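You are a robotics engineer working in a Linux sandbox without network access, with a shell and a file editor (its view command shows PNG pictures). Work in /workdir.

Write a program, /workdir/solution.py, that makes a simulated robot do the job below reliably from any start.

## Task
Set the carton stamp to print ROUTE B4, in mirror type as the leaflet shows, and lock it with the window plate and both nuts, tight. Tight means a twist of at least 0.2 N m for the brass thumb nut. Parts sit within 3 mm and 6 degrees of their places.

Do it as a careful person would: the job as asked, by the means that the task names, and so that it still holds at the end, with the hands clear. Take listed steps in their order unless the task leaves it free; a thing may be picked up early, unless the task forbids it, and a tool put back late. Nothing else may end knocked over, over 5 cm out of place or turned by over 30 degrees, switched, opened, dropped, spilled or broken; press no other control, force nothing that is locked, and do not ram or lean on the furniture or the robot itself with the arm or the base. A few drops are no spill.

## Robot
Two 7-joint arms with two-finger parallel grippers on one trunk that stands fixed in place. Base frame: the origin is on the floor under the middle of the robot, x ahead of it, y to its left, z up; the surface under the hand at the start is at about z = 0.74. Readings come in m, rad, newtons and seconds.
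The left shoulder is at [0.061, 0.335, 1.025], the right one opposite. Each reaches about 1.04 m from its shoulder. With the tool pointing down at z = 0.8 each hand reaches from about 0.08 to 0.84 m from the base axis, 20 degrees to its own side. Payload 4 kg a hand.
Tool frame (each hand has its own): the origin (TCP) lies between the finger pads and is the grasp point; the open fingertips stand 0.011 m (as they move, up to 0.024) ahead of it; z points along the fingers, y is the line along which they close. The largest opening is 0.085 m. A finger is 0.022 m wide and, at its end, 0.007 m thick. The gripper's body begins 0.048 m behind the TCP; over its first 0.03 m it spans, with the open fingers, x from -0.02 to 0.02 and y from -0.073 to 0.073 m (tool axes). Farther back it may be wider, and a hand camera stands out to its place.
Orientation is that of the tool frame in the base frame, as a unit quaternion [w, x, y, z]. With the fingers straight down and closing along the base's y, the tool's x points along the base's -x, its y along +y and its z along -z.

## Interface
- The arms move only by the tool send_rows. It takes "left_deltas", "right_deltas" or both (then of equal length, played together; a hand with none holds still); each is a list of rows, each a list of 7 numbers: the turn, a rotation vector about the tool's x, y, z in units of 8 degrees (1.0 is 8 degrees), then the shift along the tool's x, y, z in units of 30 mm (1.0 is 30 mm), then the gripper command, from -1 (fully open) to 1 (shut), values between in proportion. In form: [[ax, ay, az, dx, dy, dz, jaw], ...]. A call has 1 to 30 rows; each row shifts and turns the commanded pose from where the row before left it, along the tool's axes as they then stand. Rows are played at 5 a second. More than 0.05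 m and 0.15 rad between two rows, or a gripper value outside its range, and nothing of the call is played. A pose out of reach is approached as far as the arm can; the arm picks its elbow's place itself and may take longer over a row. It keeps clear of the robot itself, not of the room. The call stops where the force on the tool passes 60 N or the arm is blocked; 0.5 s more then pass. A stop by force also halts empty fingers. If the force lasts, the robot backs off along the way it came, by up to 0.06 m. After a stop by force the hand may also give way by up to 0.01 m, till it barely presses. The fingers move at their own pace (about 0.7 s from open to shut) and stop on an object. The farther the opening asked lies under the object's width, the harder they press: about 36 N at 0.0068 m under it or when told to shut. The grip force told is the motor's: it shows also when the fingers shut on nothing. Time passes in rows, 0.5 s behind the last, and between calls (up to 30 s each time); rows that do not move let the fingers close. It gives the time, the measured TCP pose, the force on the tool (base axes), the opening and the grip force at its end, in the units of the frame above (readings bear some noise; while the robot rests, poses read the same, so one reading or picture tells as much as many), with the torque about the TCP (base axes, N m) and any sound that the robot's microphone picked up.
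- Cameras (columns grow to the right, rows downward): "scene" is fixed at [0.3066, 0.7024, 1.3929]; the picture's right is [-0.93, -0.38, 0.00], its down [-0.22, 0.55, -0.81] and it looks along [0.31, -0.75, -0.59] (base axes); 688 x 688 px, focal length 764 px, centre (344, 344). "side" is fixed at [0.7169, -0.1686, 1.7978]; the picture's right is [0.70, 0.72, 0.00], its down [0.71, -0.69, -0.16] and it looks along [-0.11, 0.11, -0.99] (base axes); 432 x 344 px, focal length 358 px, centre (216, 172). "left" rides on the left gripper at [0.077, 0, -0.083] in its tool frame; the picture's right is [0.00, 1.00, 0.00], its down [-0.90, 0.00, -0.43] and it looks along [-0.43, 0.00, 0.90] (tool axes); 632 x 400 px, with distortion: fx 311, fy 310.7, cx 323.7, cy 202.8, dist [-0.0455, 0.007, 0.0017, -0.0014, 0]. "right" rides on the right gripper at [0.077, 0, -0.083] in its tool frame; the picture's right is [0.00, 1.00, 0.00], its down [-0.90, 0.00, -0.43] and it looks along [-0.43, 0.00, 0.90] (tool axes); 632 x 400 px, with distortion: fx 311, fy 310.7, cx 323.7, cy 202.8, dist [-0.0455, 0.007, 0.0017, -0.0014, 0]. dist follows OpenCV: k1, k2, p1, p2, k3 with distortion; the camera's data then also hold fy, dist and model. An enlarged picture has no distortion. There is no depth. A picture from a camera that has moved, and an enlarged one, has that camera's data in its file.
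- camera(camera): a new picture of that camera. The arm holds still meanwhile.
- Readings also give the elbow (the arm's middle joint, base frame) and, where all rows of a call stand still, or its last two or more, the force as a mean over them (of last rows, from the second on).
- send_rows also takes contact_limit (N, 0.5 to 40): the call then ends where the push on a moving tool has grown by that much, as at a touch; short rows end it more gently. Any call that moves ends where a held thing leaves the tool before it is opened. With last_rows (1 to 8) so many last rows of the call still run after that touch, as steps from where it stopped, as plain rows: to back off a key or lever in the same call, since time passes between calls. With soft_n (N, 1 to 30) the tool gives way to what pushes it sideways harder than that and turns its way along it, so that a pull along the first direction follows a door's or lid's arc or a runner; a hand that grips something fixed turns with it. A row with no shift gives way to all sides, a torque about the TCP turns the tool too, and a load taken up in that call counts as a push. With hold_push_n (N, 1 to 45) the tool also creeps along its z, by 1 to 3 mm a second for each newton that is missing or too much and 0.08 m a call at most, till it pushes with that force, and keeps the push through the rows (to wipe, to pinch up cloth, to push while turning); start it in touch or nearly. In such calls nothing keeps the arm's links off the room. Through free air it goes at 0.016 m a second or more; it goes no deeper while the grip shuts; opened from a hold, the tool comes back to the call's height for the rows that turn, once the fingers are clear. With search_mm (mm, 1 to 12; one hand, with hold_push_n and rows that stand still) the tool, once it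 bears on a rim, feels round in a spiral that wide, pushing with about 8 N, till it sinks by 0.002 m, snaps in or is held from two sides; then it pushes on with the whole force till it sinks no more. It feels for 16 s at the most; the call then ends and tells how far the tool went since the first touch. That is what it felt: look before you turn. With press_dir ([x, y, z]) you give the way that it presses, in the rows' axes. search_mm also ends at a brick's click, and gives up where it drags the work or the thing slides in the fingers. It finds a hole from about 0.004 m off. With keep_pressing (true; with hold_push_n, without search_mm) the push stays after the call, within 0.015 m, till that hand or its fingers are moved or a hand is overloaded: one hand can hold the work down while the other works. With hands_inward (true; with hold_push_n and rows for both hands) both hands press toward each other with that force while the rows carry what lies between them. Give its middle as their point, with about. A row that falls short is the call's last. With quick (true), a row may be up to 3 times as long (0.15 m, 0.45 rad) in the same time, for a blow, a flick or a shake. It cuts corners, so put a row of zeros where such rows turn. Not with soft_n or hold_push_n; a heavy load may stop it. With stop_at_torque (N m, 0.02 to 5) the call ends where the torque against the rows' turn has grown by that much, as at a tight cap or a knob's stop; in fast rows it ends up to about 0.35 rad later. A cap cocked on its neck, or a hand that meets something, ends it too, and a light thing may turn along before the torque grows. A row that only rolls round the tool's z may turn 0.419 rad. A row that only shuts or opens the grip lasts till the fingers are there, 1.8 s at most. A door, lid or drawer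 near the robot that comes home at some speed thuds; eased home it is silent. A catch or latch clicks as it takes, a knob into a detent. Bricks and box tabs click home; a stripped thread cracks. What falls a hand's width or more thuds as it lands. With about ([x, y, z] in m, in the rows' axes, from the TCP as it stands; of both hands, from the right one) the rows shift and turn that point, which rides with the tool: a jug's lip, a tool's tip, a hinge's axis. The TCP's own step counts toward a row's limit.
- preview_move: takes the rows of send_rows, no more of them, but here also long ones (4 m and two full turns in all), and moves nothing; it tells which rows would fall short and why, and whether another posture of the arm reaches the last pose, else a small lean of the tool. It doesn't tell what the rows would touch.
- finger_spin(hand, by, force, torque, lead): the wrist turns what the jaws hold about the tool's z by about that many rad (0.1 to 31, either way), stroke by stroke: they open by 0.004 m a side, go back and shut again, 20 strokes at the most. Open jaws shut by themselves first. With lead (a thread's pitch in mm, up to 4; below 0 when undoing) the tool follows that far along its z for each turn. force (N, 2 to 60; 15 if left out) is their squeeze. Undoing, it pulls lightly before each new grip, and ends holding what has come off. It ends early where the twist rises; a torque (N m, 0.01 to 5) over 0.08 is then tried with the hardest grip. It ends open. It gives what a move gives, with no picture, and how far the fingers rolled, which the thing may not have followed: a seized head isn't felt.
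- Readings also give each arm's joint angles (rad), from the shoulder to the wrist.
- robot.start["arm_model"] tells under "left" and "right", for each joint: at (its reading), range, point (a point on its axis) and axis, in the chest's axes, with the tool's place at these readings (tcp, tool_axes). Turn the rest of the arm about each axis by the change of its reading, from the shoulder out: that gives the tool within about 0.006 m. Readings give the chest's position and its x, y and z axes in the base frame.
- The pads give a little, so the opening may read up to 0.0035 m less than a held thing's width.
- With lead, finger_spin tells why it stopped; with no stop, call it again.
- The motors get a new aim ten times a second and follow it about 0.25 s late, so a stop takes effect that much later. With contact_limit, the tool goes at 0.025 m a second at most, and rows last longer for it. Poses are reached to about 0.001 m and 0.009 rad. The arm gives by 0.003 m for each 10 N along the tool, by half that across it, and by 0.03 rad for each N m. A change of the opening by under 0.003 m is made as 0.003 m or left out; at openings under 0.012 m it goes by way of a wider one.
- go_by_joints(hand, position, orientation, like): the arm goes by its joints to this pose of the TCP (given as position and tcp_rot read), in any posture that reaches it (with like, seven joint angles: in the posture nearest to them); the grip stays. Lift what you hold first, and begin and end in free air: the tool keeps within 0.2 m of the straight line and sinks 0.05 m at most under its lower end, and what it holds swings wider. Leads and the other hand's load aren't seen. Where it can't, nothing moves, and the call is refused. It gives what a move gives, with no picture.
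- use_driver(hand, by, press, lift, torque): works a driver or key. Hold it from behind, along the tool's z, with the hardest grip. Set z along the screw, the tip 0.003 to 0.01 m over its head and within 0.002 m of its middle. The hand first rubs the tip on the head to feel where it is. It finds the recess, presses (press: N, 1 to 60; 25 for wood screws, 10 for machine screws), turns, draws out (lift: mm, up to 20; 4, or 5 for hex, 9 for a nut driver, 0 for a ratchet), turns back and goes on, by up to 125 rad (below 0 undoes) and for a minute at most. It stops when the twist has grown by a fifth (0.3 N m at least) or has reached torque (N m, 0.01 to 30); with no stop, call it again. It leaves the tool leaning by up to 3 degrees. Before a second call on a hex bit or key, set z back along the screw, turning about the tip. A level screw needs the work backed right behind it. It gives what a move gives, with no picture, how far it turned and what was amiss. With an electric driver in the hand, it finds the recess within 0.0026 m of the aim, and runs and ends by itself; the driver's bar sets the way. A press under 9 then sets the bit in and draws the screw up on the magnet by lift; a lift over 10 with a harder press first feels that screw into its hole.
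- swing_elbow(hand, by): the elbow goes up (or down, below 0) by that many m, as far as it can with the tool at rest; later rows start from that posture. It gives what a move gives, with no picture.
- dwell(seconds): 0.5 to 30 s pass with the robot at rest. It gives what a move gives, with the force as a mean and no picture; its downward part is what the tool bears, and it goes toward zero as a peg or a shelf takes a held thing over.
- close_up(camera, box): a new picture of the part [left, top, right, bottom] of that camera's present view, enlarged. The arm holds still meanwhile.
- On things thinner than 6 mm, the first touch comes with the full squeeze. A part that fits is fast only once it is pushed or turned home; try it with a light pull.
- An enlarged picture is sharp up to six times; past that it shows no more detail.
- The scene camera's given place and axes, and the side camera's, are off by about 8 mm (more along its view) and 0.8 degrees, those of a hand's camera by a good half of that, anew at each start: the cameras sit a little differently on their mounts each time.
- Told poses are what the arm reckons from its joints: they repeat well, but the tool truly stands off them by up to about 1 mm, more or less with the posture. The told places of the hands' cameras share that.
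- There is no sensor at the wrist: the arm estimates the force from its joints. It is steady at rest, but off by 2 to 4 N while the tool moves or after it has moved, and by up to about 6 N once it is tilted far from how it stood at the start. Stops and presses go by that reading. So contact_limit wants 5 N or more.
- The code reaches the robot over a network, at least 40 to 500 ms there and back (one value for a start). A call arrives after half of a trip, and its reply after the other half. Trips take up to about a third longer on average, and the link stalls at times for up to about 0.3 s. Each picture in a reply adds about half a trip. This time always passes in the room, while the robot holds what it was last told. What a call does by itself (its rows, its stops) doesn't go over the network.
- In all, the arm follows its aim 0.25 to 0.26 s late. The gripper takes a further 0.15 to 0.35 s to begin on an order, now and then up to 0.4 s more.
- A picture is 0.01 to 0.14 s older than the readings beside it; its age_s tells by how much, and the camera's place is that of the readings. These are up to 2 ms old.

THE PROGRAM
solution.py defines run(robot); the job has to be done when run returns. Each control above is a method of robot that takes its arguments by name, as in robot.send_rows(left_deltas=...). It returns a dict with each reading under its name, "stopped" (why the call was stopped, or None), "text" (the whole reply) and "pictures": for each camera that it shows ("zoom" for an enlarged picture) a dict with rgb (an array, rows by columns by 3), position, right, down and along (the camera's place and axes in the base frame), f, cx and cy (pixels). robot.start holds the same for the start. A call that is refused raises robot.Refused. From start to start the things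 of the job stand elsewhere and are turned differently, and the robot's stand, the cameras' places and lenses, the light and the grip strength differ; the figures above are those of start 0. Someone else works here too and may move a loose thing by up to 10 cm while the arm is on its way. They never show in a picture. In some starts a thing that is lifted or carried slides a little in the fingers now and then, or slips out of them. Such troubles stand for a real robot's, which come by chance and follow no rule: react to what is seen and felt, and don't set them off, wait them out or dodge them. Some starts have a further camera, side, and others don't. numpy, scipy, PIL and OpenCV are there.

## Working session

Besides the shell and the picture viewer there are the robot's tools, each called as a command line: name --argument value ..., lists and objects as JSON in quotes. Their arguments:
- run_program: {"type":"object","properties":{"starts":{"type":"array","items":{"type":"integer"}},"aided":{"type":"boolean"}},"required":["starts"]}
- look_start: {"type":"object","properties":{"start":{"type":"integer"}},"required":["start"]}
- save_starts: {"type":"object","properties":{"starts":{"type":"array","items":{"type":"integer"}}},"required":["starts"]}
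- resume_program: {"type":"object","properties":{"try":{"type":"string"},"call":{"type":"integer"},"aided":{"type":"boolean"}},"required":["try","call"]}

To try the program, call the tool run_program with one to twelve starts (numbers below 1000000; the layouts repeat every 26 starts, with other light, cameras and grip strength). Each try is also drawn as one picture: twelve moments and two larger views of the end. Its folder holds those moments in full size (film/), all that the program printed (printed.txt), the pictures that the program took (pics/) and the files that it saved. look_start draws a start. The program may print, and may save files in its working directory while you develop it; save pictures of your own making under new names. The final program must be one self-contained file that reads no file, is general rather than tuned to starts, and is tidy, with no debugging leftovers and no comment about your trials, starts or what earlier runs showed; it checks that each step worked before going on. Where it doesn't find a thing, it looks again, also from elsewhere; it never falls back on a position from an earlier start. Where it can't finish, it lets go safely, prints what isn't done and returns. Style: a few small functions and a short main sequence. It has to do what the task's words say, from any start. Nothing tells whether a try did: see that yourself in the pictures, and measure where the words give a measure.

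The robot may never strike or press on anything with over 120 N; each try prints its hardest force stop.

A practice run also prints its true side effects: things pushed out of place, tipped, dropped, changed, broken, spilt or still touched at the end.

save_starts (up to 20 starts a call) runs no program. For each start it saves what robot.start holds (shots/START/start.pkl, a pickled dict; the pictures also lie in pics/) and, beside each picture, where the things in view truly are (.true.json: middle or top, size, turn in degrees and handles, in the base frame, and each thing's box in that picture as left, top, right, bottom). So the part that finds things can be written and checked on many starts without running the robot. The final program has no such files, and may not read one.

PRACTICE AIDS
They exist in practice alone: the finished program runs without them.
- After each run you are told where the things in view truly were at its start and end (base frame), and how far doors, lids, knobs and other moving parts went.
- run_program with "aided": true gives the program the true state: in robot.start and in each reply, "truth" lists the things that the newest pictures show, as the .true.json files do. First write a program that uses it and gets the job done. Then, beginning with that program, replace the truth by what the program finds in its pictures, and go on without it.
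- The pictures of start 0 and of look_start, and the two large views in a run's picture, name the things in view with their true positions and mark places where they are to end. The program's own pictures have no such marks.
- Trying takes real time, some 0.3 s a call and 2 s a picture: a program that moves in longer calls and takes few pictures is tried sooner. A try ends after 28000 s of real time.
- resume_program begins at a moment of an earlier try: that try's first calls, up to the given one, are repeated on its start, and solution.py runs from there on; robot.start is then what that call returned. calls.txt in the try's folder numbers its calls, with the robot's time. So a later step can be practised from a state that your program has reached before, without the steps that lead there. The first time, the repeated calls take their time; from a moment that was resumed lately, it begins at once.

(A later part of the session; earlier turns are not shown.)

```bash
cd /workdir && sed -n 1,420p solution.py
```

```text
"""Sets the carton stamp to print ROUTE B4 and locks it with the window plate and two nuts.

Lengths are in m. A pose is a 4 x 4 matrix in the base frame. A loose thing has its origin
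in the middle of its underside, the stamp in the middle of its top.
"""
import contextlib
import functools
import itertools
import re
from dataclasses import dataclass

import cv2
import numpy as np
from numpy.linalg import inv, norm
from scipy.optimize import least_squares
from scipy.spatial import ConvexHull
from scipy.spatial.transform import Rotation

TEXT = 'ROUTEB4'
TABLE, STAMP_TOP, PLATE_REST = 0.74, 0.824, 0.754
POCKET_PITCH, POCKET_DEPTH, STUD_X, STUD_TOP = 0.021, 0.010, 0.112, 0.016
PLATE_SEAT, NUT_SEAT, LEVEL = 0.002, 0.008, 0.0016
THREAD_PITCH, SNUG, TIGHT = 1.25, 0.06, 0.35  # In mm, and in N m.
WALL, TABLE_EDGE = 0.60, 0.44  # So far to the right of the stamp, and in front of it.
UP = np.array([0.0, 0.0, 1.0])
DOWN = np.diag([-1.0, 1.0, -1.0, 1.0])


class Failed(Exception):
    """A step could not be done."""


class Lost(Exception):
    """The thing has slipped out of the fingers."""


# ---------------------------------------------------------------- geometry

def unit(v):
    return v / np.maximum(norm(v, axis=-1, keepdims=True), 1e-12)


def pose(position=(0, 0, 0), turn=(0, 0, 0)):
    T = np.eye(4)
    T[:3, :3], T[:3, 3] = cv2.Rodrigues(np.array(turn, float))[0], position
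    return T


def shift(x=0.0, y=0.0, z=0.0):
    return pose((x, y, z))


def spin(axis, degrees):
    return pose(turn=np.radians(degrees) * np.eye(3)['xyz'.index(axis)])


def tool(position, yaw=0.0, tilt=0.0):
    """Fingers down. At yaw 0 the camera is on the robot's side; tilt lifts the camera."""
    return pose(position) @ spin('z', yaw) @ DOWN @ spin('y', tilt)


def rotvec(T):
    return Rotation.from_matrix(T[:3, :3]).as_rotvec()


def apply(T, points):
    return np.asarray(points) @ T[:3, :3].T + T[:3, 3]


def gap(A, B):
    """Distance and angle in degrees between two poses."""
    return norm(A[:3, 3] - B[:3, 3]), np.degrees(norm(rotvec(inv(A) @ B)))


def slant(T):
    """Degrees between the pose's z axis and the upright."""
    return np.degrees(np.arccos(np.clip(T[2, 2], -1, 1)))


def ruler(half, step):
    return np.arange(-round(half / step), round(half / step) + 1) * step


def grid(xs, ys, zs=(0.0,)):
    return np.stack(np.meshgrid(xs, ys, zs, indexing='ij'), -1)


def box(half_x, half_y, low, high, T=np.eye(4)):
    """The eight corners of a box."""
    return apply(T, grid((-half_x, half_x), (-half_y, half_y), (low, high)).reshape(8, 3))


SHAPES = {
    'block': np.array([box(0.009, 0.015, 0, 0.012), box(0.009, 0.01, 0.012, 0.032), box(0.0085, 0.0097, 0.032, 0.036)]),
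    'nut': np.array([box(radius, 0.268 * radius, low, high, spin('z', angle)) for angle in range(0, 180, 30)
                     for radius, low, high in ((0.0088, 0, 0.003), (0.0126, 0.003, 0.013))]),
    'plate': np.array([box(0.0275, 0.023, 0, 0.006, shift(x)) for x in (0.1005, -0.1005)]
                      + [box(0.073, 0.0059, 0, 0.006, shift(y=y)) for y in (0.0171, -0.0171)]),
}


def kind_of(name):
    return name if name in SHAPES else 'block'


@dataclass(eq=False)
class Thing:
    """A block, named after its type if that is known, a nut or the plate."""
    name: str
    pose: np.ndarray
    fallen: bool = False
    placed: bool = False
    front_known: bool = False

    @property
    def kind(self):
        return kind_of(self.name)

    @property
    def corners(self):
        return apply(self.pose, SHAPES[self.kind])

    @property
    def middle(self):
        return apply(self.pose, SHAPES[self.kind][..., 2].max() / 2 * UP)


# ---------------------------------------------------------------- pictures

def orange(rgb):
    return rgb[..., 0] - rgb[..., 1]


def yellow(rgb):
    return rgb[..., 1] - rgb[..., 2]


def blue(rgb):
    return rgb[..., 2] - rgb[..., 0]


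def navy(rgb):
    return 0.5 * rgb[..., 2] - rgb[..., 0]


def brown(rgb):
    return -rgb[..., 2]


def tint(rgb):
    return np.minimum(abs(blue(rgb)) / (rgb.mean(-1) + 0.1), 0.4)


def woody(rgb):
    return -blue(rgb) > 0.2 * rgb[..., 0] + 0.04


def shows(rgb, what, creamy=0.05):
    """Where the colour is that of a block's rubber pad, or of a whole block, a nut or the plate."""
    level, warm = rgb.mean(-1) + 0.05, -blue(rgb)
    hue = orange(rgb) / np.maximum(warm, 1e-3)
    pad = (orange(rgb) > 0.2) & (hue > 0.53) & (hue < 0.85)
    beige = (yellow(rgb) > creamy * level) & (warm < 0.35 * level) & (hue < 0.42) & (hue > -0.3) & (level > 0.4)
    brass = (warm > 0.52 * rgb[..., 0] + 0.04) & (hue < 0.4)
    return {'pad': pad, 'block': pad | beige, 'nut': brass, 'plate': warm < -0.5 * level}[what]


class View:
    """A picture, balanced so that the table is about white, with the pose of its camera."""

    def __init__(self, picture, white, correction):
        self.rgb = cv2.GaussianBlur((picture['rgb'] / white).astype(np.float32), (0, 0), 0.8)
        self.pose = pose(picture['position'])
        self.pose[:3, :3] = np.c_[picture['right'], picture['down'], picture['along']]
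        self.pose = self.pose @ correction
        self.f, self.centre = picture['f'], np.array([picture['cx'], picture['cy']]) - 0.5

    def sample(self, points):
        """The colours at these points; nan outside the picture."""
        p = apply(inv(self.pose), points)
        pixels = (p[..., :2] / np.maximum(p[..., 2:], 1e-3) * self.f + self.centre).astype(np.float32)
        colours = cv2.remap(self.rgb, pixels.reshape(len(p), -1, 2), None, cv2.INTER_LINEAR,
                            borderValue=(np.nan,) * 3)
        return colours.reshape(p.shape)

    def patch(self, T, half_x, half_y, step, outside=1.0):
        """The xy plane of T as seen square on, with the points that it shows."""
        points = apply(T, grid(ruler(half_x, step), ruler(half_y, step))[:, :, 0])
        return np.nan_to_num(self.sample(points), nan=outside), points


def match(view, T, templates, step, colour, reach, yaws):
    """Score, name and pose of the template that best fits the xy plane of T, turned and shifted."""
    best = -1.0, None, T
    size = next(iter(templates.values())).shape
    half = (np.array(size) - 1) // 2
    for yaw in yaws:
        turned = T @ spin('z', yaw)
        rgb, points = view.patch(turned, *(half * step + reach), step)
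        image = colour(rgb)
        variance = cv2.blur(image * image, size[::-1]) - cv2.blur(image, size[::-1]) ** 2
        contrast = np.sqrt(variance[half[0]:-half[0], half[1]:-half[1]] + 0.03 ** 2)
        for name, template in templates.items():
            scores = cv2.matchTemplate(image, template, cv2.TM_CCORR) / contrast
            i, j = np.unravel_index(scores.argmax(), scores.shape)
            if scores[i, j] > best[0]:
                best = scores[i, j], name, pose(points[i + half[0], j + half[1]], rotvec(turned))
    return best


def template(image):
    return ((image - image.mean()) / image.std() / image.size).astype(np.float32)


def rectangle(half_x, half_y, low, high, x=0.0, inward=1, count=8):
    """An outline: rows of x, y, the way into the coloured side, and the wall's foot and top."""
    rows = []
    for k, side in itertools.product(np.linspace(-0.75, 0.75, count), (1, -1)):
        rows.append((x + side * half_x, k * half_y, -side * inward, 0, low, high))
        rows.append((x + k * half_x, side * half_y, 0, -side * inward, low, high))
    return np.array(rows)


def circle(radius, z, inward=1):
    return np.array([(radius * np.cos(a), radius * np.sin(a), -inward * np.cos(a), -inward * np.sin(a), z, z)
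                     for a in np.radians(np.arange(0, 360, 10))])


def edges(view, T, outline, colour, reach):
    """Points of the outline, and for each the plane through the camera that holds its edge."""
    camera = inv(view.pose) @ T
    inward = np.c_[outline[:, 2:4], np.zeros(len(outline))]
    along = np.cross(inward, UP)
    wall_seen = ((inv(camera)[:2, 3] - outline[:, :2]) * outline[:, 2:4]).sum(1) < 0
    points = np.c_[outline[:, :2], np.where(wall_seen, outline[:, 4], outline[:, 5])]
    steps = np.linspace(-reach, reach, 41)
    lines = points[:, None] + steps[:, None] * inward[:, None]
    profile = np.mean([colour(view.sample(apply(T, lines + k * along[:, None])))
                       for k in ruler(0.001, 0.0005)], 0)
    rise = np.nan_to_num(profile[:, 4:] - profile[:, :-4])
    peak = rise.argmax(1)
    weight = np.maximum(rise - 0.6 * rise.max(1, keepdims=True), 0) + 1e-9
    weight *= abs(np.arange(37) - peak[:, None]) < 8
    found = points + (weight @ steps[2:-2] / weight.sum(1))[:, None] * inward
    planes = unit(np.cross(apply(camera, found), along @ camera[:3, :3].T))
    clear = (rise.max(1) > 0.02) & (peak > 0) & (peak < 36) & np.isfinite(profile).all(1)
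    return points[clear], planes[clear]


def solve(misses, spread, scale):
    """The robust least squares solution; spread tells how far each unknown may plausibly go."""
    spread = np.array(spread, float)
    free = spread > 0

    def full(x):
        values = np.zeros(len(spread))
        values[free] = x * spread[free]
        return values

    def residuals(x):
        miss = misses(full(x)) / scale
        return np.r_[miss / (1 + miss * miss) ** 0.25, 0.5 * x]

    return full(least_squares(residuals, np.zeros(free.sum()), method='lm', diff_step=1e-4).x)


def fit(view, T, outline, colour, spread, reaches=(0.004, 0.002, 0.001)):
    """Moves T till the outline lies on the colour's edges; also gives the share that does."""
    for reach in reaches:
        points, planes = edges(view, T, outline, colour, reach)
        camera = inv(view.pose) @ T

        def misses(x):
            return (apply(camera @ pose(x[:3], x[3:]), points) * planes).sum(1)

        x = solve(misses, spread, reach / 6)
        T = T @ pose(x[:3], x[3:])
    return (abs(misses(x)) < 0.0005).sum() / len(outline), T


POCKETS = np.vstack([rectangle(0.0095, 0.0155, 0, 0, POCKET_PITCH * k, count=6) for k in range(-3, 4)])
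ON_TABLE = (0.01, 0.01, 0, 0, 0, 0.2)


def find_stamp(view, near, reach, yaws):
    """The row of pockets: a coloured slot in the grey top of the stamp."""
    p = abs(grid(ruler(0.1, 0.002), ruler(0.022, 0.002))[:, :, 0])
    slot = (p[..., 0] < 0.0725) & (p[..., 1] < 0.0155)
    score, _, T = match(view, near, {'stamp': template(slot)}, 0.002, tint, reach, yaws)
    return score, T


def calibrate(views, stamp):
    """The stamp's pose and the error in the camera's mount, from views of the pockets; or None."""
    seen = []
    for view in views:
        T = max((find_stamp(view, stamp @ shift(z=z), 0.03, range(-4, 5, 2)) for z in ruler(0.02, 0.004)),
                key=lambda found: found[0])[1]
        share, T = fit(view, T, POCKETS, brown, (0.01, 0.01, 0.01, 0.02, 0.02, 0.05), (0.006, 0.003, 0.001))
        # A fit that is one pocket off has a share of 6/7 at the most.
        if share > 0.87:
            seen.append((inv(view.pose), *edges(view, T, POCKETS, brown, 0.001)))
    if len(seen) < len(views) - 2:
        return None

    def misses(x):
        T, mount = stamp @ pose(x[:3], x[3:6]), inv(pose(x[6:9], x[9:]))
        return np.concatenate([(apply(mount @ camera @ T, points) * planes).sum(1)
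                               for camera, points, planes in seen])

    x = solve(misses, (0.02, 0.02, 0, 0, 0, 0.05) + (0.003,) * 3 + (0.005,) * 3, 0.0005)
    return stamp @ pose(x[:3], x[3:6]), pose(x[6:9], x[9:])


# ---------------------------------------------------------------- finding things

GLYPHS = {  # The strokes of the mirrored type, in mm.
    'R': [(5.3, -7), (5.3, 7), (0.5, 7), (-1.8, 5), (-1.8, 2), (1, 0), (5.3, 0), (1, -1), (-4.5, -7.3)],
    'O': [(5.9 * np.cos(a), 7 * np.sin(a)) for a in np.linspace(0, 2 * np.pi, 17)],
    'U': [(-5.7, 7), (-5.7, -3), (-3.5, -6.3), (0, -7), (3.5, -6.3), (5.7, -3), (5.7, 7)],
    'T': [(-6, 7), (6, 7), (0, 7), (0, -7)],
    'E': [(-3.5, 7), (3.6, 7), (3.6, 0), (-3.4, 0), (3.6, 0), (3.6, -7), (-3.8, -7)],
    'B': [(4.4, 0.3), (0, 0.3), (-2.5, 1.8), (-3, 4.5), (-1, 7), (4.4, 7), (4.4, -7), (-1, -7),
          (-3.8, -6), (-4.6, -3), (-2, 0)],
    '4': [(-2.6, -7), (-2.6, 7), (4.7, -1.8), (-4.5, -1.8)],
    '7': [(3, 7), (-3.5, 7), (2, -7)],
    '2': [(3.8, 5), (1, 7), (-1.8, 6), (-2.7, 2.8), (-1, -1), (3, -7), (-4.2, -7)],
    'A': [(-5.5, -7.3), (0, 6.8), (5.5, -7.3), (3, -2.3), (-3, -2.3)],
}
PAD = rectangle(0.0085, 0.0097, 0.032, 0.0336)
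NUT = np.vstack([circle(0.0128, 0.013), circle(0.0042, 0.013, inward=-1)])
UPTURNED_NUT = np.vstack([circle(0.0128, 0.010), circle(0.0042, 0.013, inward=-1)])
PLATE = np.vstack([rectangle(0.128, 0.023, 0, 0.006, count=12),
                   rectangle(0.073, 0.01125, 0, 0.006, inward=-1, count=12)])


def type_face(strokes):
    image = np.zeros((245, 245), np.uint8)
    image[122 - 85:122 + 86, 122 - 97:122 + 98] = 255
    cv2.polylines(image, [np.int32(np.array(strokes)[:, ::-1] * 10 + 122)], False, 0, 36)
    return template(cv2.resize(cv2.blur(image, (9, 9)), (49, 49), interpolation=cv2.INTER_AREA))


FACES = {name: type_face(strokes) for name, strokes in GLYPHS.items()}


def peaks(mask, blur, least):
    mass = cv2.GaussianBlur(mask.astype(np.float32), (0, 0), blur)
    return (mass > least) & (mass == cv2.dilate(mass, np.ones((3 * blur, 3 * blur))))


def spots(view, kind):
    """Places where the pad of an upright block, or a nut, seems to show."""
    what, height = ('pad', 0.034) if kind == 'block' else ('nut', 0.01)
    rgb, points = view.patch(shift(0.65, 0, TABLE + height), 0.4, 0.62, 0.002)
    on_wood = cv2.blur(woody(rgb).astype(np.float32), (27, 27)) > 0.6
    return points[peaks(shows(rgb, what), 4, 0.09) & ~on_wood]


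def find_block(view, point, least=0.72):
    """The upright block whose top shows near this point, or None."""
    lift = shift(z=0.0348)
    T = match(view, shift(*point[:2], TABLE) @ lift, FACES, 0.0005, orange, 0.006, range(0, 360, 8))[2]
    for _ in range(2):
        T = fit(view, T @ inv(lift), PAD, orange, ON_TABLE, (0.002, 0.001))[1]
        score, name, T = match(view, T @ lift, FACES, 0.0005, orange, 0.001, (0, 90, 180, 270))
    share, T = fit(view, T @ inv(lift), PAD, orange, ON_TABLE, (0.002, 0.001))
    return Thing(name, T) if score > least and share > 0.6 else None


def find_nut(view, point, least=0.72):
    """The nut that lies flat near this point, or None. Upside down, its collar stands above its rim."""
    radius = norm(grid(ruler(0.017, 0.0005), ruler(0.017, 0.0005))[:, :, 0], axis=-1)
    ring = {'nut': template((radius > 0.0042) & (radius < 0.0128))}
    score, _, T = match(view, shift(*point[:2], TABLE + 0.013), ring, 0.0005, yellow, 0.008, [0])
    (share, T), (other_share, other) = (
        fit(view, T @ shift(z=-0.013), outline, yellow, (0.01, 0.01, 0, 0, 0, 0), (0.002, 0.001))
        for outline in (NUT, UPTURNED_NUT))
    if score < least or max(share, other_share) < 0.6:
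        return None
    if other_share > share + 0.15:
        return Thing('nut', on_table('nut', other @ spin('x', 180)), fallen=True)
    return Thing('nut', T)


def find_plate(view, near, reach, yaws):
    p = abs(grid(ruler(0.14, 0.002), ruler(0.034, 0.002))[:, :, 0])
    shape = (p[..., 0] < 0.128) & (p[..., 1] < 0.023) & ((p[..., 0] > 0.073) | (p[..., 1] > 0.011))
    score, _, T = match(view, near @ shift(z=0.004), {'plate': template(shape)}, 0.002, blue, reach, yaws)
    share, T = fit(view, T @ shift(z=-0.004), PLATE, navy, ON_TABLE)
    return Thing('plate', T) if score > 0.72 and share > 0.3 else None


def find_leaflet(view, stamp):
    """The leaflet's foot: a long step from shadow to white behind the stamp."""
    p = grid(ruler(0.22, 0.002), ruler(0.008, 0.002))[:, :, 0]
    step = {'leaflet': template(np.sign(p[..., 1]) * (abs(p[..., 0]) < 0.2))}
    behind = stamp @ shift(0, 0.22, TABLE - STAMP_TOP)
    score, _, T = match(view, behind, step, 0.002, lambda rgb: rgb[..., 2], 0.15, range(-10, 11))
    return score, T


def label_contrast(view, block):
    """How strongly a dark print stands out on the block's front."""
    face = view.sample(apply(block, grid(ruler(0.0065, 0.0003), [-0.01], 0.0215 + ruler(0.0065, 0.0003))))
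    dark, light = np.percentile(face.mean(-1), (8, 75))
    return 1 - dark / light


class Sketch:
    """A view's votes for a kind of thing, on the xy plane of T: 1 its colour, -1 another, 0 unknown."""

    def __init__(self, view, T, half, step, kind, stamp):
        rgb, self.points = view.patch(T, *half, step, outside=0)
        self.into, self.step = inv(T), step
        self.camera = apply(self.into, view.pose[:3, 3])
        # The stamp's top is itself a little creamy.
        creamy = np.where(self.cover([box(0.132, 0.028, -0.03, 0, stamp)]), 0.095, 0.05)
        rgb = cv2.GaussianBlur(rgb, (0, 0), 0.7)
        # Dark grey may be a finger or deep shade, which tell nothing.
```

```bash
cd /workdir && sed -n 420,900p solution.py
```

```text
        # Dark grey may be a finger or deep shade, which tell nothing.
        telling = rgb.mean(-1) > np.where(woody(rgb), 0.2, 0.35)
        self.votes = np.where(shows(rgb, kind, creamy), 1.0, -1.0 * telling)

    def cover(self, corners):
        """The part of the sketch that these boxes take up."""
        rays = apply(self.into, corners) - self.camera
        on_plane = (self.camera - rays * self.camera[2] / rays[..., 2:])[..., :2]
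        mask = np.zeros(self.points.shape[:2], np.uint8)
        pixels = on_plane / self.step + (np.array(mask.shape) - 1) / 2
        for part in np.int32(pixels[..., ::-1] * 16).copy():
            cv2.fillConvexPoly(mask, cv2.convexHull(part), 1, shift=4)
        return mask.view(bool)

    def contrast(self, corners):
        """2 where the boxes fill a patch of the colour exactly."""
        inside = self.cover(corners)
        rim = cv2.dilate(inside.view(np.uint8), np.ones((9, 9))).view(bool) & ~inside
        return sum(sign * self.votes[part].sum() / (abs(self.votes[part]).sum() + 0.1 * part.sum() + 1)
                   for sign, part in ((1, inside), (-1, rim)))


LIES = {'block': [spin('x', 0), spin('y', 90), spin('x', 104), spin('x', 180)],
        'nut': [spin('x', 0), spin('x', 90), spin('x', 180)],
        'plate': [spin('x', 0), spin('x', 90)]}


def on_table(kind, T):
    return shift(z=TABLE - apply(T, SHAPES[kind])[..., 2].min()) @ T


def find_stray(sketches, kind, point):
    """The thing near this point, however it lies, as it best fills its colour in all sketches; or None."""
    shape, random = SHAPES[kind], np.random.default_rng(0)
    middle = shape[..., 2].max() / 2 * UP
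    radius = norm(shape - middle, axis=-1).max()

    def score(T):
        corners = apply(T, shape)
        sunk = max(TABLE - 0.001 - corners[..., 2].min(), 0)
        return sum(sketch.votes[sketch.cover(corners)].sum() for sketch in sketches) - sunk * 3e5

    def climb(T, tries, step, free):
        best = score(T)
        for _ in range(tries):
            x = random.normal(0, step, 6) * (random.random(6) < 0.5)
            moved = shift(*apply(T, middle) + x[:3] * (1, 1, free)) @ pose(turn=x[5] / radius * UP)
            moved = moved @ pose(turn=rotvec(T)) @ pose(turn=free * x[3:] * (1 / 0.02, 1 / radius, 0)) @ pose(-middle)
            if (tried := score(moved)) > best:
                best, T = tried, moved
        return best, T

    def best_of(poses, free):
        for keep, tries, step in ((20, 50, 0.005), (6, 200, 0.002), (1, 300, 0.0008)):
            ranked = sorted((climb(T, tries, step, free) for T in poses), key=lambda found: -found[0])
            poses = [T for _, T in ranked[:keep]]
        return ranked[0]

    def about(centre, lies):
        return [pose(centre) @ spin('z', yaw) @ lie @ pose(-middle) for lie in lies for yaw in range(0, 360, 20)]

    point = apply(best_of(about(point, LIES[kind][:2]), 1)[1], middle)
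    stable = [on_table(kind, T) for T in about(point, LIES[kind])]
    if kind == 'plate':
        stable += about((*point[:2], PLATE_REST + 0.003), LIES[kind][:1])
    stable_score, T = best_of(stable, 0)
    leaning = [spin(axis, angle) for axis in 'xy' for angle in (45, 135)]
    free_score, free = best_of(about(point, LIES[kind] + leaning) + [T], 1)
    fallen = slant(T) > 1
    if stable_score < 0.94 * free_score:
        T, fallen = free, True
    if kind == 'nut':
        T = T @ pose(turn=np.arctan2(-T[2, 0], T[2, 1]) * UP)
    if kind == 'plate' and slant(T) > 90:
        T = T @ pose(2 * middle) @ spin('x', 180)
    if kind == 'plate' and T[1, 0] > 0:
        T = T @ spin('z', 180)
    contrast = np.median([sketch.contrast(apply(T, shape)) for sketch in sketches])
    return Thing(kind, T, fallen) if contrast > 1.1 else None


# ---------------------------------------------------------------- the arms

MOUNT = pose((0.0769, 0, -0.0829)) @ spin('y', -25.5) @ spin('z', 90)
TOOL_LENGTH, REACH, TRAVEL_HEIGHT = 0.3095, 0.727, 0.93
HOME_JOINTS = (-0.4, 0.45, -0.5, 1.6, 0.25, 1.2, 0.9)


def fingertip(width):
    """How far the fingertips stand ahead of the TCP at this opening."""
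    return np.sqrt(0.0575 ** 2 - (width / 2 - 0.0057) ** 2) - 0.033


def raised(T):
    return shift(z=max(TRAVEL_HEIGHT - T[2, 3], 0)) @ T


def swing_and_twist(T):
    swing = unit(np.cross(-UP, T[:3, 2])) * np.arccos(np.clip(-T[2, 2], -1, 1))
    level = pose(turn=-swing) @ T @ DOWN
    return swing, np.arctan2(level[1, 0], level[0, 0])


def swung(position, swing, twist):
    return pose(position, swing) @ pose(turn=twist * UP) @ DOWN


def eased(T, most):
    """The tool pose T with its lean cut down to so many radians."""
    swing, twist = swing_and_twist(T)
    return swung(T[:3, 3], unit(swing) * min(norm(swing), most), twist)


class Hand:
    """One arm with its gripper and its camera."""

    def __init__(self, robot, name):
        self.robot, self.name, self.side = robot, name, 1 if name == 'left' else -1
        self.shoulder = np.array(robot.start['chest position']) + (0.06, 0.33 * self.side, 0)
        self.home = tool((0.42, 0.39 * self.side, 0.98), 90 * self.side)
        self.white = np.median(robot.start['pictures'][name]['rgb'].reshape(-1, 3), 0)
        self.correction, self.stamp, self.jaw = np.eye(4), None, -1.0
        self.offset, self.looks, self.load = np.zeros(3), 0, None
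        self.read(robot.start)

    def read(self, reply):
        w, x, y, z = reply[self.name + '_tcp_rot']
        self.at = pose(reply[self.name + '_position'] + self.offset, Rotation.from_quat([x, y, z, w]).as_rotvec())
        self.aim, self.calls, self.stopped = self.at, 0, reply.get('stopped') or ''
        self.width, self.joints = reply[self.name + '_grip_width'], reply[self.name + '_joint angles']
        self.elbow = reply[self.name + '_elbow']

    def wrist(self, T):
        return T[:3, 3] - TOOL_LENGTH * T[:3, 2] - self.shoulder

    def lean(self, T):
        """T, leaned away from the shoulder as far as is needed to reach it."""
        for _ in range(400):
            if norm(self.wrist(T)) <= REACH:
                break
            axis = unit(np.cross(T[:3, 2], T[:3, 3] - self.shoulder))
            T = T @ pose(turn=0.002 * axis @ T[:3, :3])
        return T

    def wrist_angles(self, T):
        """The last two joints' angles at T, with the elbow up and a little out."""
        length, out = norm(self.wrist(T)), unit(self.wrist(T))
        sag = np.arccos(np.clip((length ** 2 + 0.3143 ** 2 - 0.4208 ** 2) / (2 * length * 0.3143), -1, 1))
        elbow = UP + (0, 0.3 * self.side, 0)
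        forearm = (out * np.cos(sag) - unit(elbow - out * (elbow @ out)) * np.sin(sag)) @ T[:3, :3]
        return np.arccos(forearm[2]), -self.side * np.arctan2(forearm[1], forearm[0])

    def reaches(self, T, slack=0.0):
        """Whether the arm gets to T with its wrist at ease and clear of the other, parked hand."""
        hand = apply(T, [(0, 0, 0), (0, 0, -TOOL_LENGTH)])[:, :2]
        if norm(self.wrist(T)) > REACH + slack or norm(hand - self.home[:2, 3] * (1, -1), axis=1).min() < 0.25:
            return False
        bend, roll = self.wrist_angles(T)
        return 0.45 < bend < 1.9 and abs(roll) < 2.65

    def strain(self, T):
        """Grows as the tool leans, and as the last joint or the reach nears its end."""
        stretch = max(norm(self.wrist(T)) - REACH + 0.005, 0) / 0.005
        return (slant(T @ DOWN) / 28) ** 2 + (self.wrist_angles(T)[1] / 2.2) ** 4 + stretch ** 2

    def way_to(self, goal, step):
        """A straight way that turns the tool in the direction that its last joint allows."""
        (swing0, twist0), (swing1, twist1) = swing_and_twist(self.aim), swing_and_twist(goal)
        start, line, ways = self.aim[:3, 3], goal[:3, 3] - self.aim[:3, 3], []
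        for twist in (twist1 - twist0 + np.pi) % (2 * np.pi) + np.array([-1, -3, 1]) * np.pi:
            count = int(max(norm(line) / step, (abs(twist) + norm(swing1 - swing0)) / 0.12)) + 1
            way = [self.lean(swung(start + k * line, swing0 + k * (swing1 - swing0), twist0 + k * twist))
                   for k in np.arange(1, count + 1) / count]
            rolls = np.unwrap([self.joints[6]] + [self.wrist_angles(T)[1] for T in way])
            ways.append((abs(rolls[-1]), way))
        return min(ways, key=lambda option: option[0])[1]

    def mind_wall(self):
        """Raises an elbow that has swung out toward the wall."""
        wall = -0.48 if self.stamp is None else self.stamp[1, 3] - WALL
        if self.elbow[1] < wall + 0.115 and self.at[2, 3] > TRAVEL_HEIGHT - 0.06:
            with contextlib.suppress(self.robot.Refused):
                self.read(self.robot.swing_elbow(hand=self.name, by=0.15))

    def play(self, way, **options):
        """Sends the poses as rows; tells whether the tool got to the last one."""
        batch = 30 if options or self.side > 0 else 10
        for first in range(0, len(way), batch):
            self.mind_wall()
            poses, calls = [self.aim] + way[first:first + batch], self.calls + 1
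            steps = [inv(a) @ b for a, b in zip(poses, poses[1:])]
            rows = [np.r_[np.degrees(rotvec(d)) / 8, d[:3, 3] / 0.03, self.jaw].tolist() for d in steps]
            self.read(self.robot.send_rows(**{self.name + '_deltas': rows}, **options))
            if self.load and ('left the tool' in self.stopped or self.width < self.load.grasp.width - 0.004):
                raise Lost
            distance, angle = gap(poses[-1], self.at)
            if self.stopped or distance > 0.005 or angle > 1.7:
                return False
            # The readings scatter round the commanded pose, so they correct it only in part.
            off, weight = inv(poses[-1]) @ self.at, 1 / min(calls, 5)
            self.aim, self.calls = poses[-1] @ pose(weight * off[:3, 3], weight * rotvec(off)), calls
        return True

    def feel_to(self, goal, limit=8):
        """Goes slowly and stops at a touch."""
        return self.play(self.way_to(goal, 0.003), contact_limit=limit)

    def move(self, goal, step=0.035):
        for _ in range(3):
            way = self.way_to(goal, step)
            if self.play(way + way[-1:]):
                return
            if 'force' in self.stopped or 'blocked' in self.stopped:
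                break
        raise Failed(f'the {self.name} hand did not get where it was sent ({self.stopped or "out of reach"})')

    def rise(self):
        if self.aim[2, 3] < TRAVEL_HEIGHT - 0.005:
            self.move(raised(self.aim), 0.02)

    def travel(self, goal):
        """Up, across and down, unless the goal is at hand."""
        distance, angle = gap(self.at, goal)
        if distance > 0.01 or angle > 5:
            self.rise()
            self.move(raised(goal))
        if goal[2, 3] < TRAVEL_HEIGHT:
            self.move(goal, 0.02)

    def park(self):
        """Goes home; by its joints where the wrist has flipped over or the straight way does not lead there."""
        self.rise()
        if gap(self.at, self.home)[0] > 0.01 and self.joints[5] > 0:
            with contextlib.suppress(Failed):
                self.move(self.home)
        if gap(self.at, self.home)[0] > 0.01 or abs(np.subtract(self.joints, HOME_JOINTS)).max() > 1.2:
            x, y, z, w = Rotation.from_matrix(self.home[:3, :3]).as_quat().tolist()
            with contextlib.suppress(self.robot.Refused):
                self.read(self.robot.go_by_joints(hand=self.name, position=self.home[:3, 3].tolist(),
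                                                  orientation=[w, x, y, z], like=list(HOME_JOINTS)))
        if gap(self.at, self.home)[0] > 0.01:
            self.move(self.home)

    def grip(self, width):
        jaw = float(np.clip(1 - 2 * width / 0.085, -1, 1))
        if jaw != self.jaw:
            self.jaw = jaw
            self.play([self.aim] * 3)

    def release(self):
        """Opens a little and rises."""
        self.load = None
        if self.jaw == 1:
            self.grip(self.width + 0.008)
        self.rise()

    def spin(self, by, torque, force=15):
        """Turns the nut between the fingers; gives the twist that stopped it, or 0."""
        self.load, lead = None, THREAD_PITCH if by > 0 else -THREAD_PITCH
        reply = self.robot.finger_spin(hand=self.name, by=by, lead=lead, torque=torque, force=force)
        self.read(reply)
        self.jaw = 1 if reply[self.name + '_grasp_force'] > 5 else 1 - 2 * self.width / 0.085
        told = re.search(r'([\d.]+) N m', self.stopped)
        return float(told[1]) if told else torque * ('twist' in self.stopped)

    def look(self, point=None, half=0.03):
        """The whole view, or an enlarged one of the surroundings of a point."""
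        box = np.array([0, 0, 632, 400])
        if point is not None:
            p = apply(inv(self.at @ MOUNT @ self.correction), point + grid(*[(-half, half)] * 2).reshape(-1, 3))
            pixels = np.clip(311 * p[:, :2] / np.maximum(p[:, 2:], 0.01) + (323, 202), 0, (632, 400))
            size = np.clip(np.ptp(pixels, axis=0), (106, 68), (632, 400))
            corner = np.clip((pixels.min(0) + pixels.max(0) - size) / 2, 0, (632, 400) - size)
            box = np.r_[corner, corner + size].astype(int)
        picture = self.robot.close_up(camera=self.name, box=box.tolist())['pictures']['zoom']
        # The tool's readings stand a little off the camera's; they are brought in line with those.
        self.looks += 1
        off = (picture['position'] - (self.at @ MOUNT)[:3, 3]) / min(self.looks, 10)
        self.offset, self.at, self.aim = self.offset + off, pose(off) @ self.at, pose(off) @ self.aim
        return View(picture, self.white, self.correction)


# ---------------------------------------------------------------- room and grasps

def solid(T, half_x, half_y, top):
    """An obstacle: a box in the frame T that is open downward."""
    return inv(T), np.array([half_x, half_y, top])


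def solids_of(thing):
    solids = []
    for corners in thing.corners:
        middle, size, angle = cv2.minAreaRect(np.float32(corners[:, :2] * 1000))
        T = shift(*np.divide(middle, 1000)) @ spin('z', angle)
        solids.append(solid(T, *np.divide(size, 2000), corners[:, 2].max()))
    return solids


def solids_of_stamp(stamp):
    """The stamp in its cradle, and the wall beside it."""
    solids = [solid(stamp, 0.158, 0.045, -0.076), solid(stamp, 0.130, 0.026, 0),
              solid(stamp @ shift(WALL + 0.97), 1, 1, 1)]
    for side in (1, -1):
        solids += [solid(stamp @ shift(0.1155 * side), 0.026, 0.037, -0.018),
                   solid(stamp @ shift(STUD_X * side), 0.005, 0.005, STUD_TOP)]
    return solids


def clearances(points, solids):
    """For each point, about how far it is from the nearest solid; below 0 inside."""
    least = np.full(points.shape[:-1], np.inf)
    for into, size in solids:
        x, y, z = np.moveaxis(apply(into, points), -1, 0)
        least = np.minimum(least, np.maximum(np.maximum(abs(x) - size[0], abs(y) - size[1]), z - size[2]))
    return least


@functools.cache
def gripper_points(width):
    """Points on the fingers, their links, the body, the cameras and the wrist, in the tool frame."""
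    h, t = width * 500, fingertip(width) * 1000
    profile = np.array([(20, 0, -48), (17, h - 1, t - 40), (11, h, t - 38), (11, h, t), (11, h + 7.5, t),
                        (11, h + 7.5, t - 6), (9, h + 14, t - 6.5), (14, h + 14, t - 39), (14, h + 32, t - 48),
                        (14, 68, -72), (20, 68, -95), (19.5, 10, -75), (19.5, h + 3, t - 43), (19.5, 4, -55)])
    line = np.linspace(profile[:-1], profile[1:], 6).reshape(-1, 3)
    points = [line * (across, side, 1) for across in (-1, 0, 1) for side in (-1, 1)]
    for x0, x1, y, z0, z1 in [(-54, -30, 15, -122, -84), (65, 98, 22, -115, -83), (-38, 38, 38, -200, -102),
                              (38, 78, 46, -165, -139), (-46, 46, 46, -310, -200)]:
        points.append(grid(np.linspace(x0, x1, 4), np.linspace(-y, y, 4), np.linspace(z0, z1, 4)).reshape(-1, 3))
    return np.vstack(points) / 1000


@dataclass
class Grasp:
    """The tool's pose in a thing's frame as it closes, and once the pads have squared the thing."""
    closing: np.ndarray
    holding: np.ndarray
    width: float
    opening: float
    cost: float


def pinches(thing, middle, axis, width, depths, asides=(0,), tilts=range(-54, 55, 6), rolls=(0,), skews=(0,), cost=0):
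    """Grasps across two faces, in mm and degrees. Both fingers reach the depth below the faces' middle."""
    up = thing.pose[2, :3]
    if abs(up @ axis) > 0.72:
        return
    down = unit(np.multiply(axis, up @ axis) - up)
    frame = pose(np.divide(middle, 1000))
    frame[:3, :3] = np.c_[np.cross(axis, down), axis, down]
    # A nut is too small to be caught by the corner of a tilted finger.
    corner = 0 if thing.kind == 'nut' else 11
    for flip, depth, aside, tilt, roll in itertools.product((0, 180), depths, asides, tilts, rolls):
        tip = depth + width / 2 * abs(np.tan(np.radians(roll))) - corner * abs(np.sin(np.radians(tilt)))
        T = spin('z', flip) @ spin('x', roll) @ shift(aside / 1000, 0, tip / 1000) @ spin('y', tilt)
        T = T @ shift(z=-fingertip(width / 1000))
        poor = cost + (depths[0] - depth) / 2 + 1.5 * (aside / (max(map(abs, asides)) or 1)) ** 2 + abs(roll) / 4
        for skew, spare in itertools.product(skews, (13, 8)):
            opening = (width + spare + abs(skew) / 3) / 1000
            yield Grasp(frame @ spin('z', skew) @ T, frame @ T, width / 1000, opening,
                        poor + (spare < 10) + abs(skew) / 10)


def grasps(thing):
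    """The grasps that can bring the thing to its place, others, and those for a tight spot."""
    X, Y, Z = np.eye(3)
    tight = dict(tilts=range(-48, 49, 12), rolls=(0, 12, -12), skews=(0, 15, -15, 30, -30), cost=3)
    if thing.kind == 'nut':
        head, axes = (0, 0, 8), [spin('z', angle)[:3, 0] for angle in range(0, 180, 15)]
        yield [grasp for axis in axes for grasp in pinches(thing, head, axis, 25.5, (5, 1.5), tilts=(0,))]
        yield [grasp for axis in axes for grasp in
               pinches(thing, head, axis, 25.5, (5, 2, 0, -1.5), tilts=range(-60, 61, 6))]
        yield [*pinches(thing, head, X, 25.5, (4, 1), (0, 6, -6), **tight),
               *pinches(thing, (0, 0, 6.5), Z, 13, (4, 0), **tight)]
    elif thing.kind == 'plate':
        # A far plate is reached by rolling the tool.
        across = list(pinches(thing, (0, 0, 3), Y, 46, (6, 4.5, 3, 2), (0, 15, 30), (0, 8, 16, 24), range(-18, 19)))
        yield across

        def rails(asides, tilts, rolls):
            return [grasp for y in (17, -17) for grasp in
                    pinches(thing, (0, y, 3), Y, 12, (2, 0.5, -1), asides, tilts, rolls, cost=3)]

        yield across + rails((0,), (0, 12, 24), range(-24, 25, 4))
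        upper, ends = 17 * np.sign(thing.pose[2, 1]), (0, 45, -45, 90, -90)
        yield [*rails((0, 30, -30), (16, 24, 32, 40), range(-16, 17, 2)),
               *pinches(thing, (0, 0, 3), Y, 46, (6, 2, 0), ends, tight['tilts'], range(-24, 25, 8), cost=3),
               *pinches(thing, (0, upper, 3), Z, 6, (8, 3), ends, tight['tilts'], range(-30, 31, 15), cost=3)]
    else:
        head, foot, asides = (0, 0, 24), (0, 0, 6), (0, 3, -3, 6, -6)
        front = list(pinches(thing, head, Y, 20, (7, 3), asides))
        yield [grasp for grasp in front if slant(grasp.holding) > 148]
        faces = [(head, X, 18), (head, Y, 20), (foot, Y, 30), ((0, 0, 18), Z, 36)]
        yield front + [*pinches(thing, *faces[0], (7, 3), asides), *pinches(thing, *faces[0], (7, 3), skews=(15, -15)),
                       *(grasp for face in faces[2:] for grasp in pinches(thing, *face, (6, 3, 0), cost=2))]
        yield [grasp for face in faces for grasp in pinches(thing, *face, (4, -1), asides[:3], **tight)]


def snags(thing, grasp):
    """Whether the fingers would meet a block on their way down, or close on more than its two faces."""
    if thing.kind != 'block':
        return False
    way = np.multiply.outer((0, 0.008, 0.016), thing.pose[2:3, :3])
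    points = np.vstack([*(apply(grasp.closing, gripper_points(grasp.opening)) + way),
                        apply(grasp.holding, gripper_points(grasp.width + 0.005))])[:, None]
    return np.maximum(SHAPES['block'].min(1) - points, points - SHAPES['block'].max(1)).max(-1).min() < 0.002


# Other ways than upright to set a fallen thing down, with their costs. A leaning thing drops flat.
MAKESHIFTS = {'block': [(11, spin('y', 90)), (11, spin('y', -90))],
              'nut': [(1, spin('x', 30)), (1, spin('x', -30)), (12, spin('x', 90)), (12, spin('x', -90))],
              'plate': [(0, spin('x', 180))] + [(10, spin('x', angle)) for angle in (50, -50, 130, -130)]}


class Bench:
    """What is known of the things on the table."""

    def __init__(self):
        self.things, self.tried, self.trail = [], [], []
        self.stamp, self.rest, self.leaflet, self.leaflet_score = None, None, None, 0.6

    def named(self, name):
        return [thing for thing in self.things if thing.name == name and not thing.placed]

    def forget(self, thing):
        self.things = [other for other in self.things if other is not thing]

    def miss(self, thing, point=None):
        """Forgets a thing whose place is in doubt, but not where to look for it."""
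        self.forget(thing)
        self.trail.append(thing.middle if point is None else point)

    def note(self, new):
        """Enters a sighting in place of what was known of that thing or of that spot."""
        for old in [old for old in self.things if not old.placed]:
            if norm(old.middle - new.middle) < 0.012 or old.name == new.name and new.name not in ('nut', 'block'):
                self.forget(old)
        self.things.append(new)

    def solids(self, stamp, but=None):
        solids = solids_of_stamp(stamp)
        if self.leaflet is not None:
            solids.append(solid(self.leaflet @ spin('x', -28) @ shift(y=0.1), 0.215, 0.1, 0.33))
        if self.rest is not None:
            solids += [solid(self.rest @ shift(x), 0.007, 0.033, 0) for x in (0.086, -0.086)]
            solids.append(solid(self.rest, 0.086, 0.006, 0))
        return solids + [part for thing in self.things if thing is not but for part in solids_of(thing)]

    def in_sight(self, points, camera):
        rays = np.linspace(points, camera, 60)[2:40]
        return clearances(rays, self.solids(self.stamp)).min(0) > 0

    def sketch(self, view, T, half, step, kind):
        """A sketch without the things of that kind that are known already."""
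        sketch = Sketch(view, T, half, step, kind, self.stamp)
        for thing in self.things:
            if thing.kind == kind:
                known = sketch.cover(thing.middle + 1.15 * (thing.corners - thing.middle))
                sketch.votes[known] = 0
        return sketch

    def portrait(self, view, point, half, kind):
        """A sketch that faces the camera; what known things hide does not count against the thing."""
        sketch = self.sketch(view, pose(point, rotvec(view.pose)), (half, half), half / 45, kind)
        camera, rays = view.pose[:3, 3], sketch.points - view.pose[:3, 3]
        sketch.votes[(sketch.votes < 0) & ~self.in_sight(sketch.points, camera)] = 0
        if kind == 'nut':
            # Its flat faces look like wood, so that colour counts where the bare table lies behind.
            bare = self.in_sight(camera + rays * (TABLE - 0.01 - camera[2]) / rays[..., 2:], camera)
            sketch.votes[bare & woody(view.sample(sketch.points))] = 1
        return sketch

    def strays(self, view, kind, radius):
        """Places where a view shows a kind's colour though no such thing is known there; the likeliest last."""
        sketch = self.sketch(view, shift(0.65, 0, TABLE + 0.008), (0.4, 0.6), 0.002, kind)
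        blur, least = (20, 0.07) if kind == 'plate' else (4, 0.3)
        places = []
        for point in sketch.points[peaks(sketch.votes > 0, blur, least)]:
            ray = np.linspace(point, view.pose[:3, 3], 100)
            place = ray[np.flatnonzero(np.r_[True, clearances(ray[1:], self.solids(self.stamp)) < 0.005])[-1]]
            near = any(norm((place - point)[:2]) < radius for point in self.trail)
```

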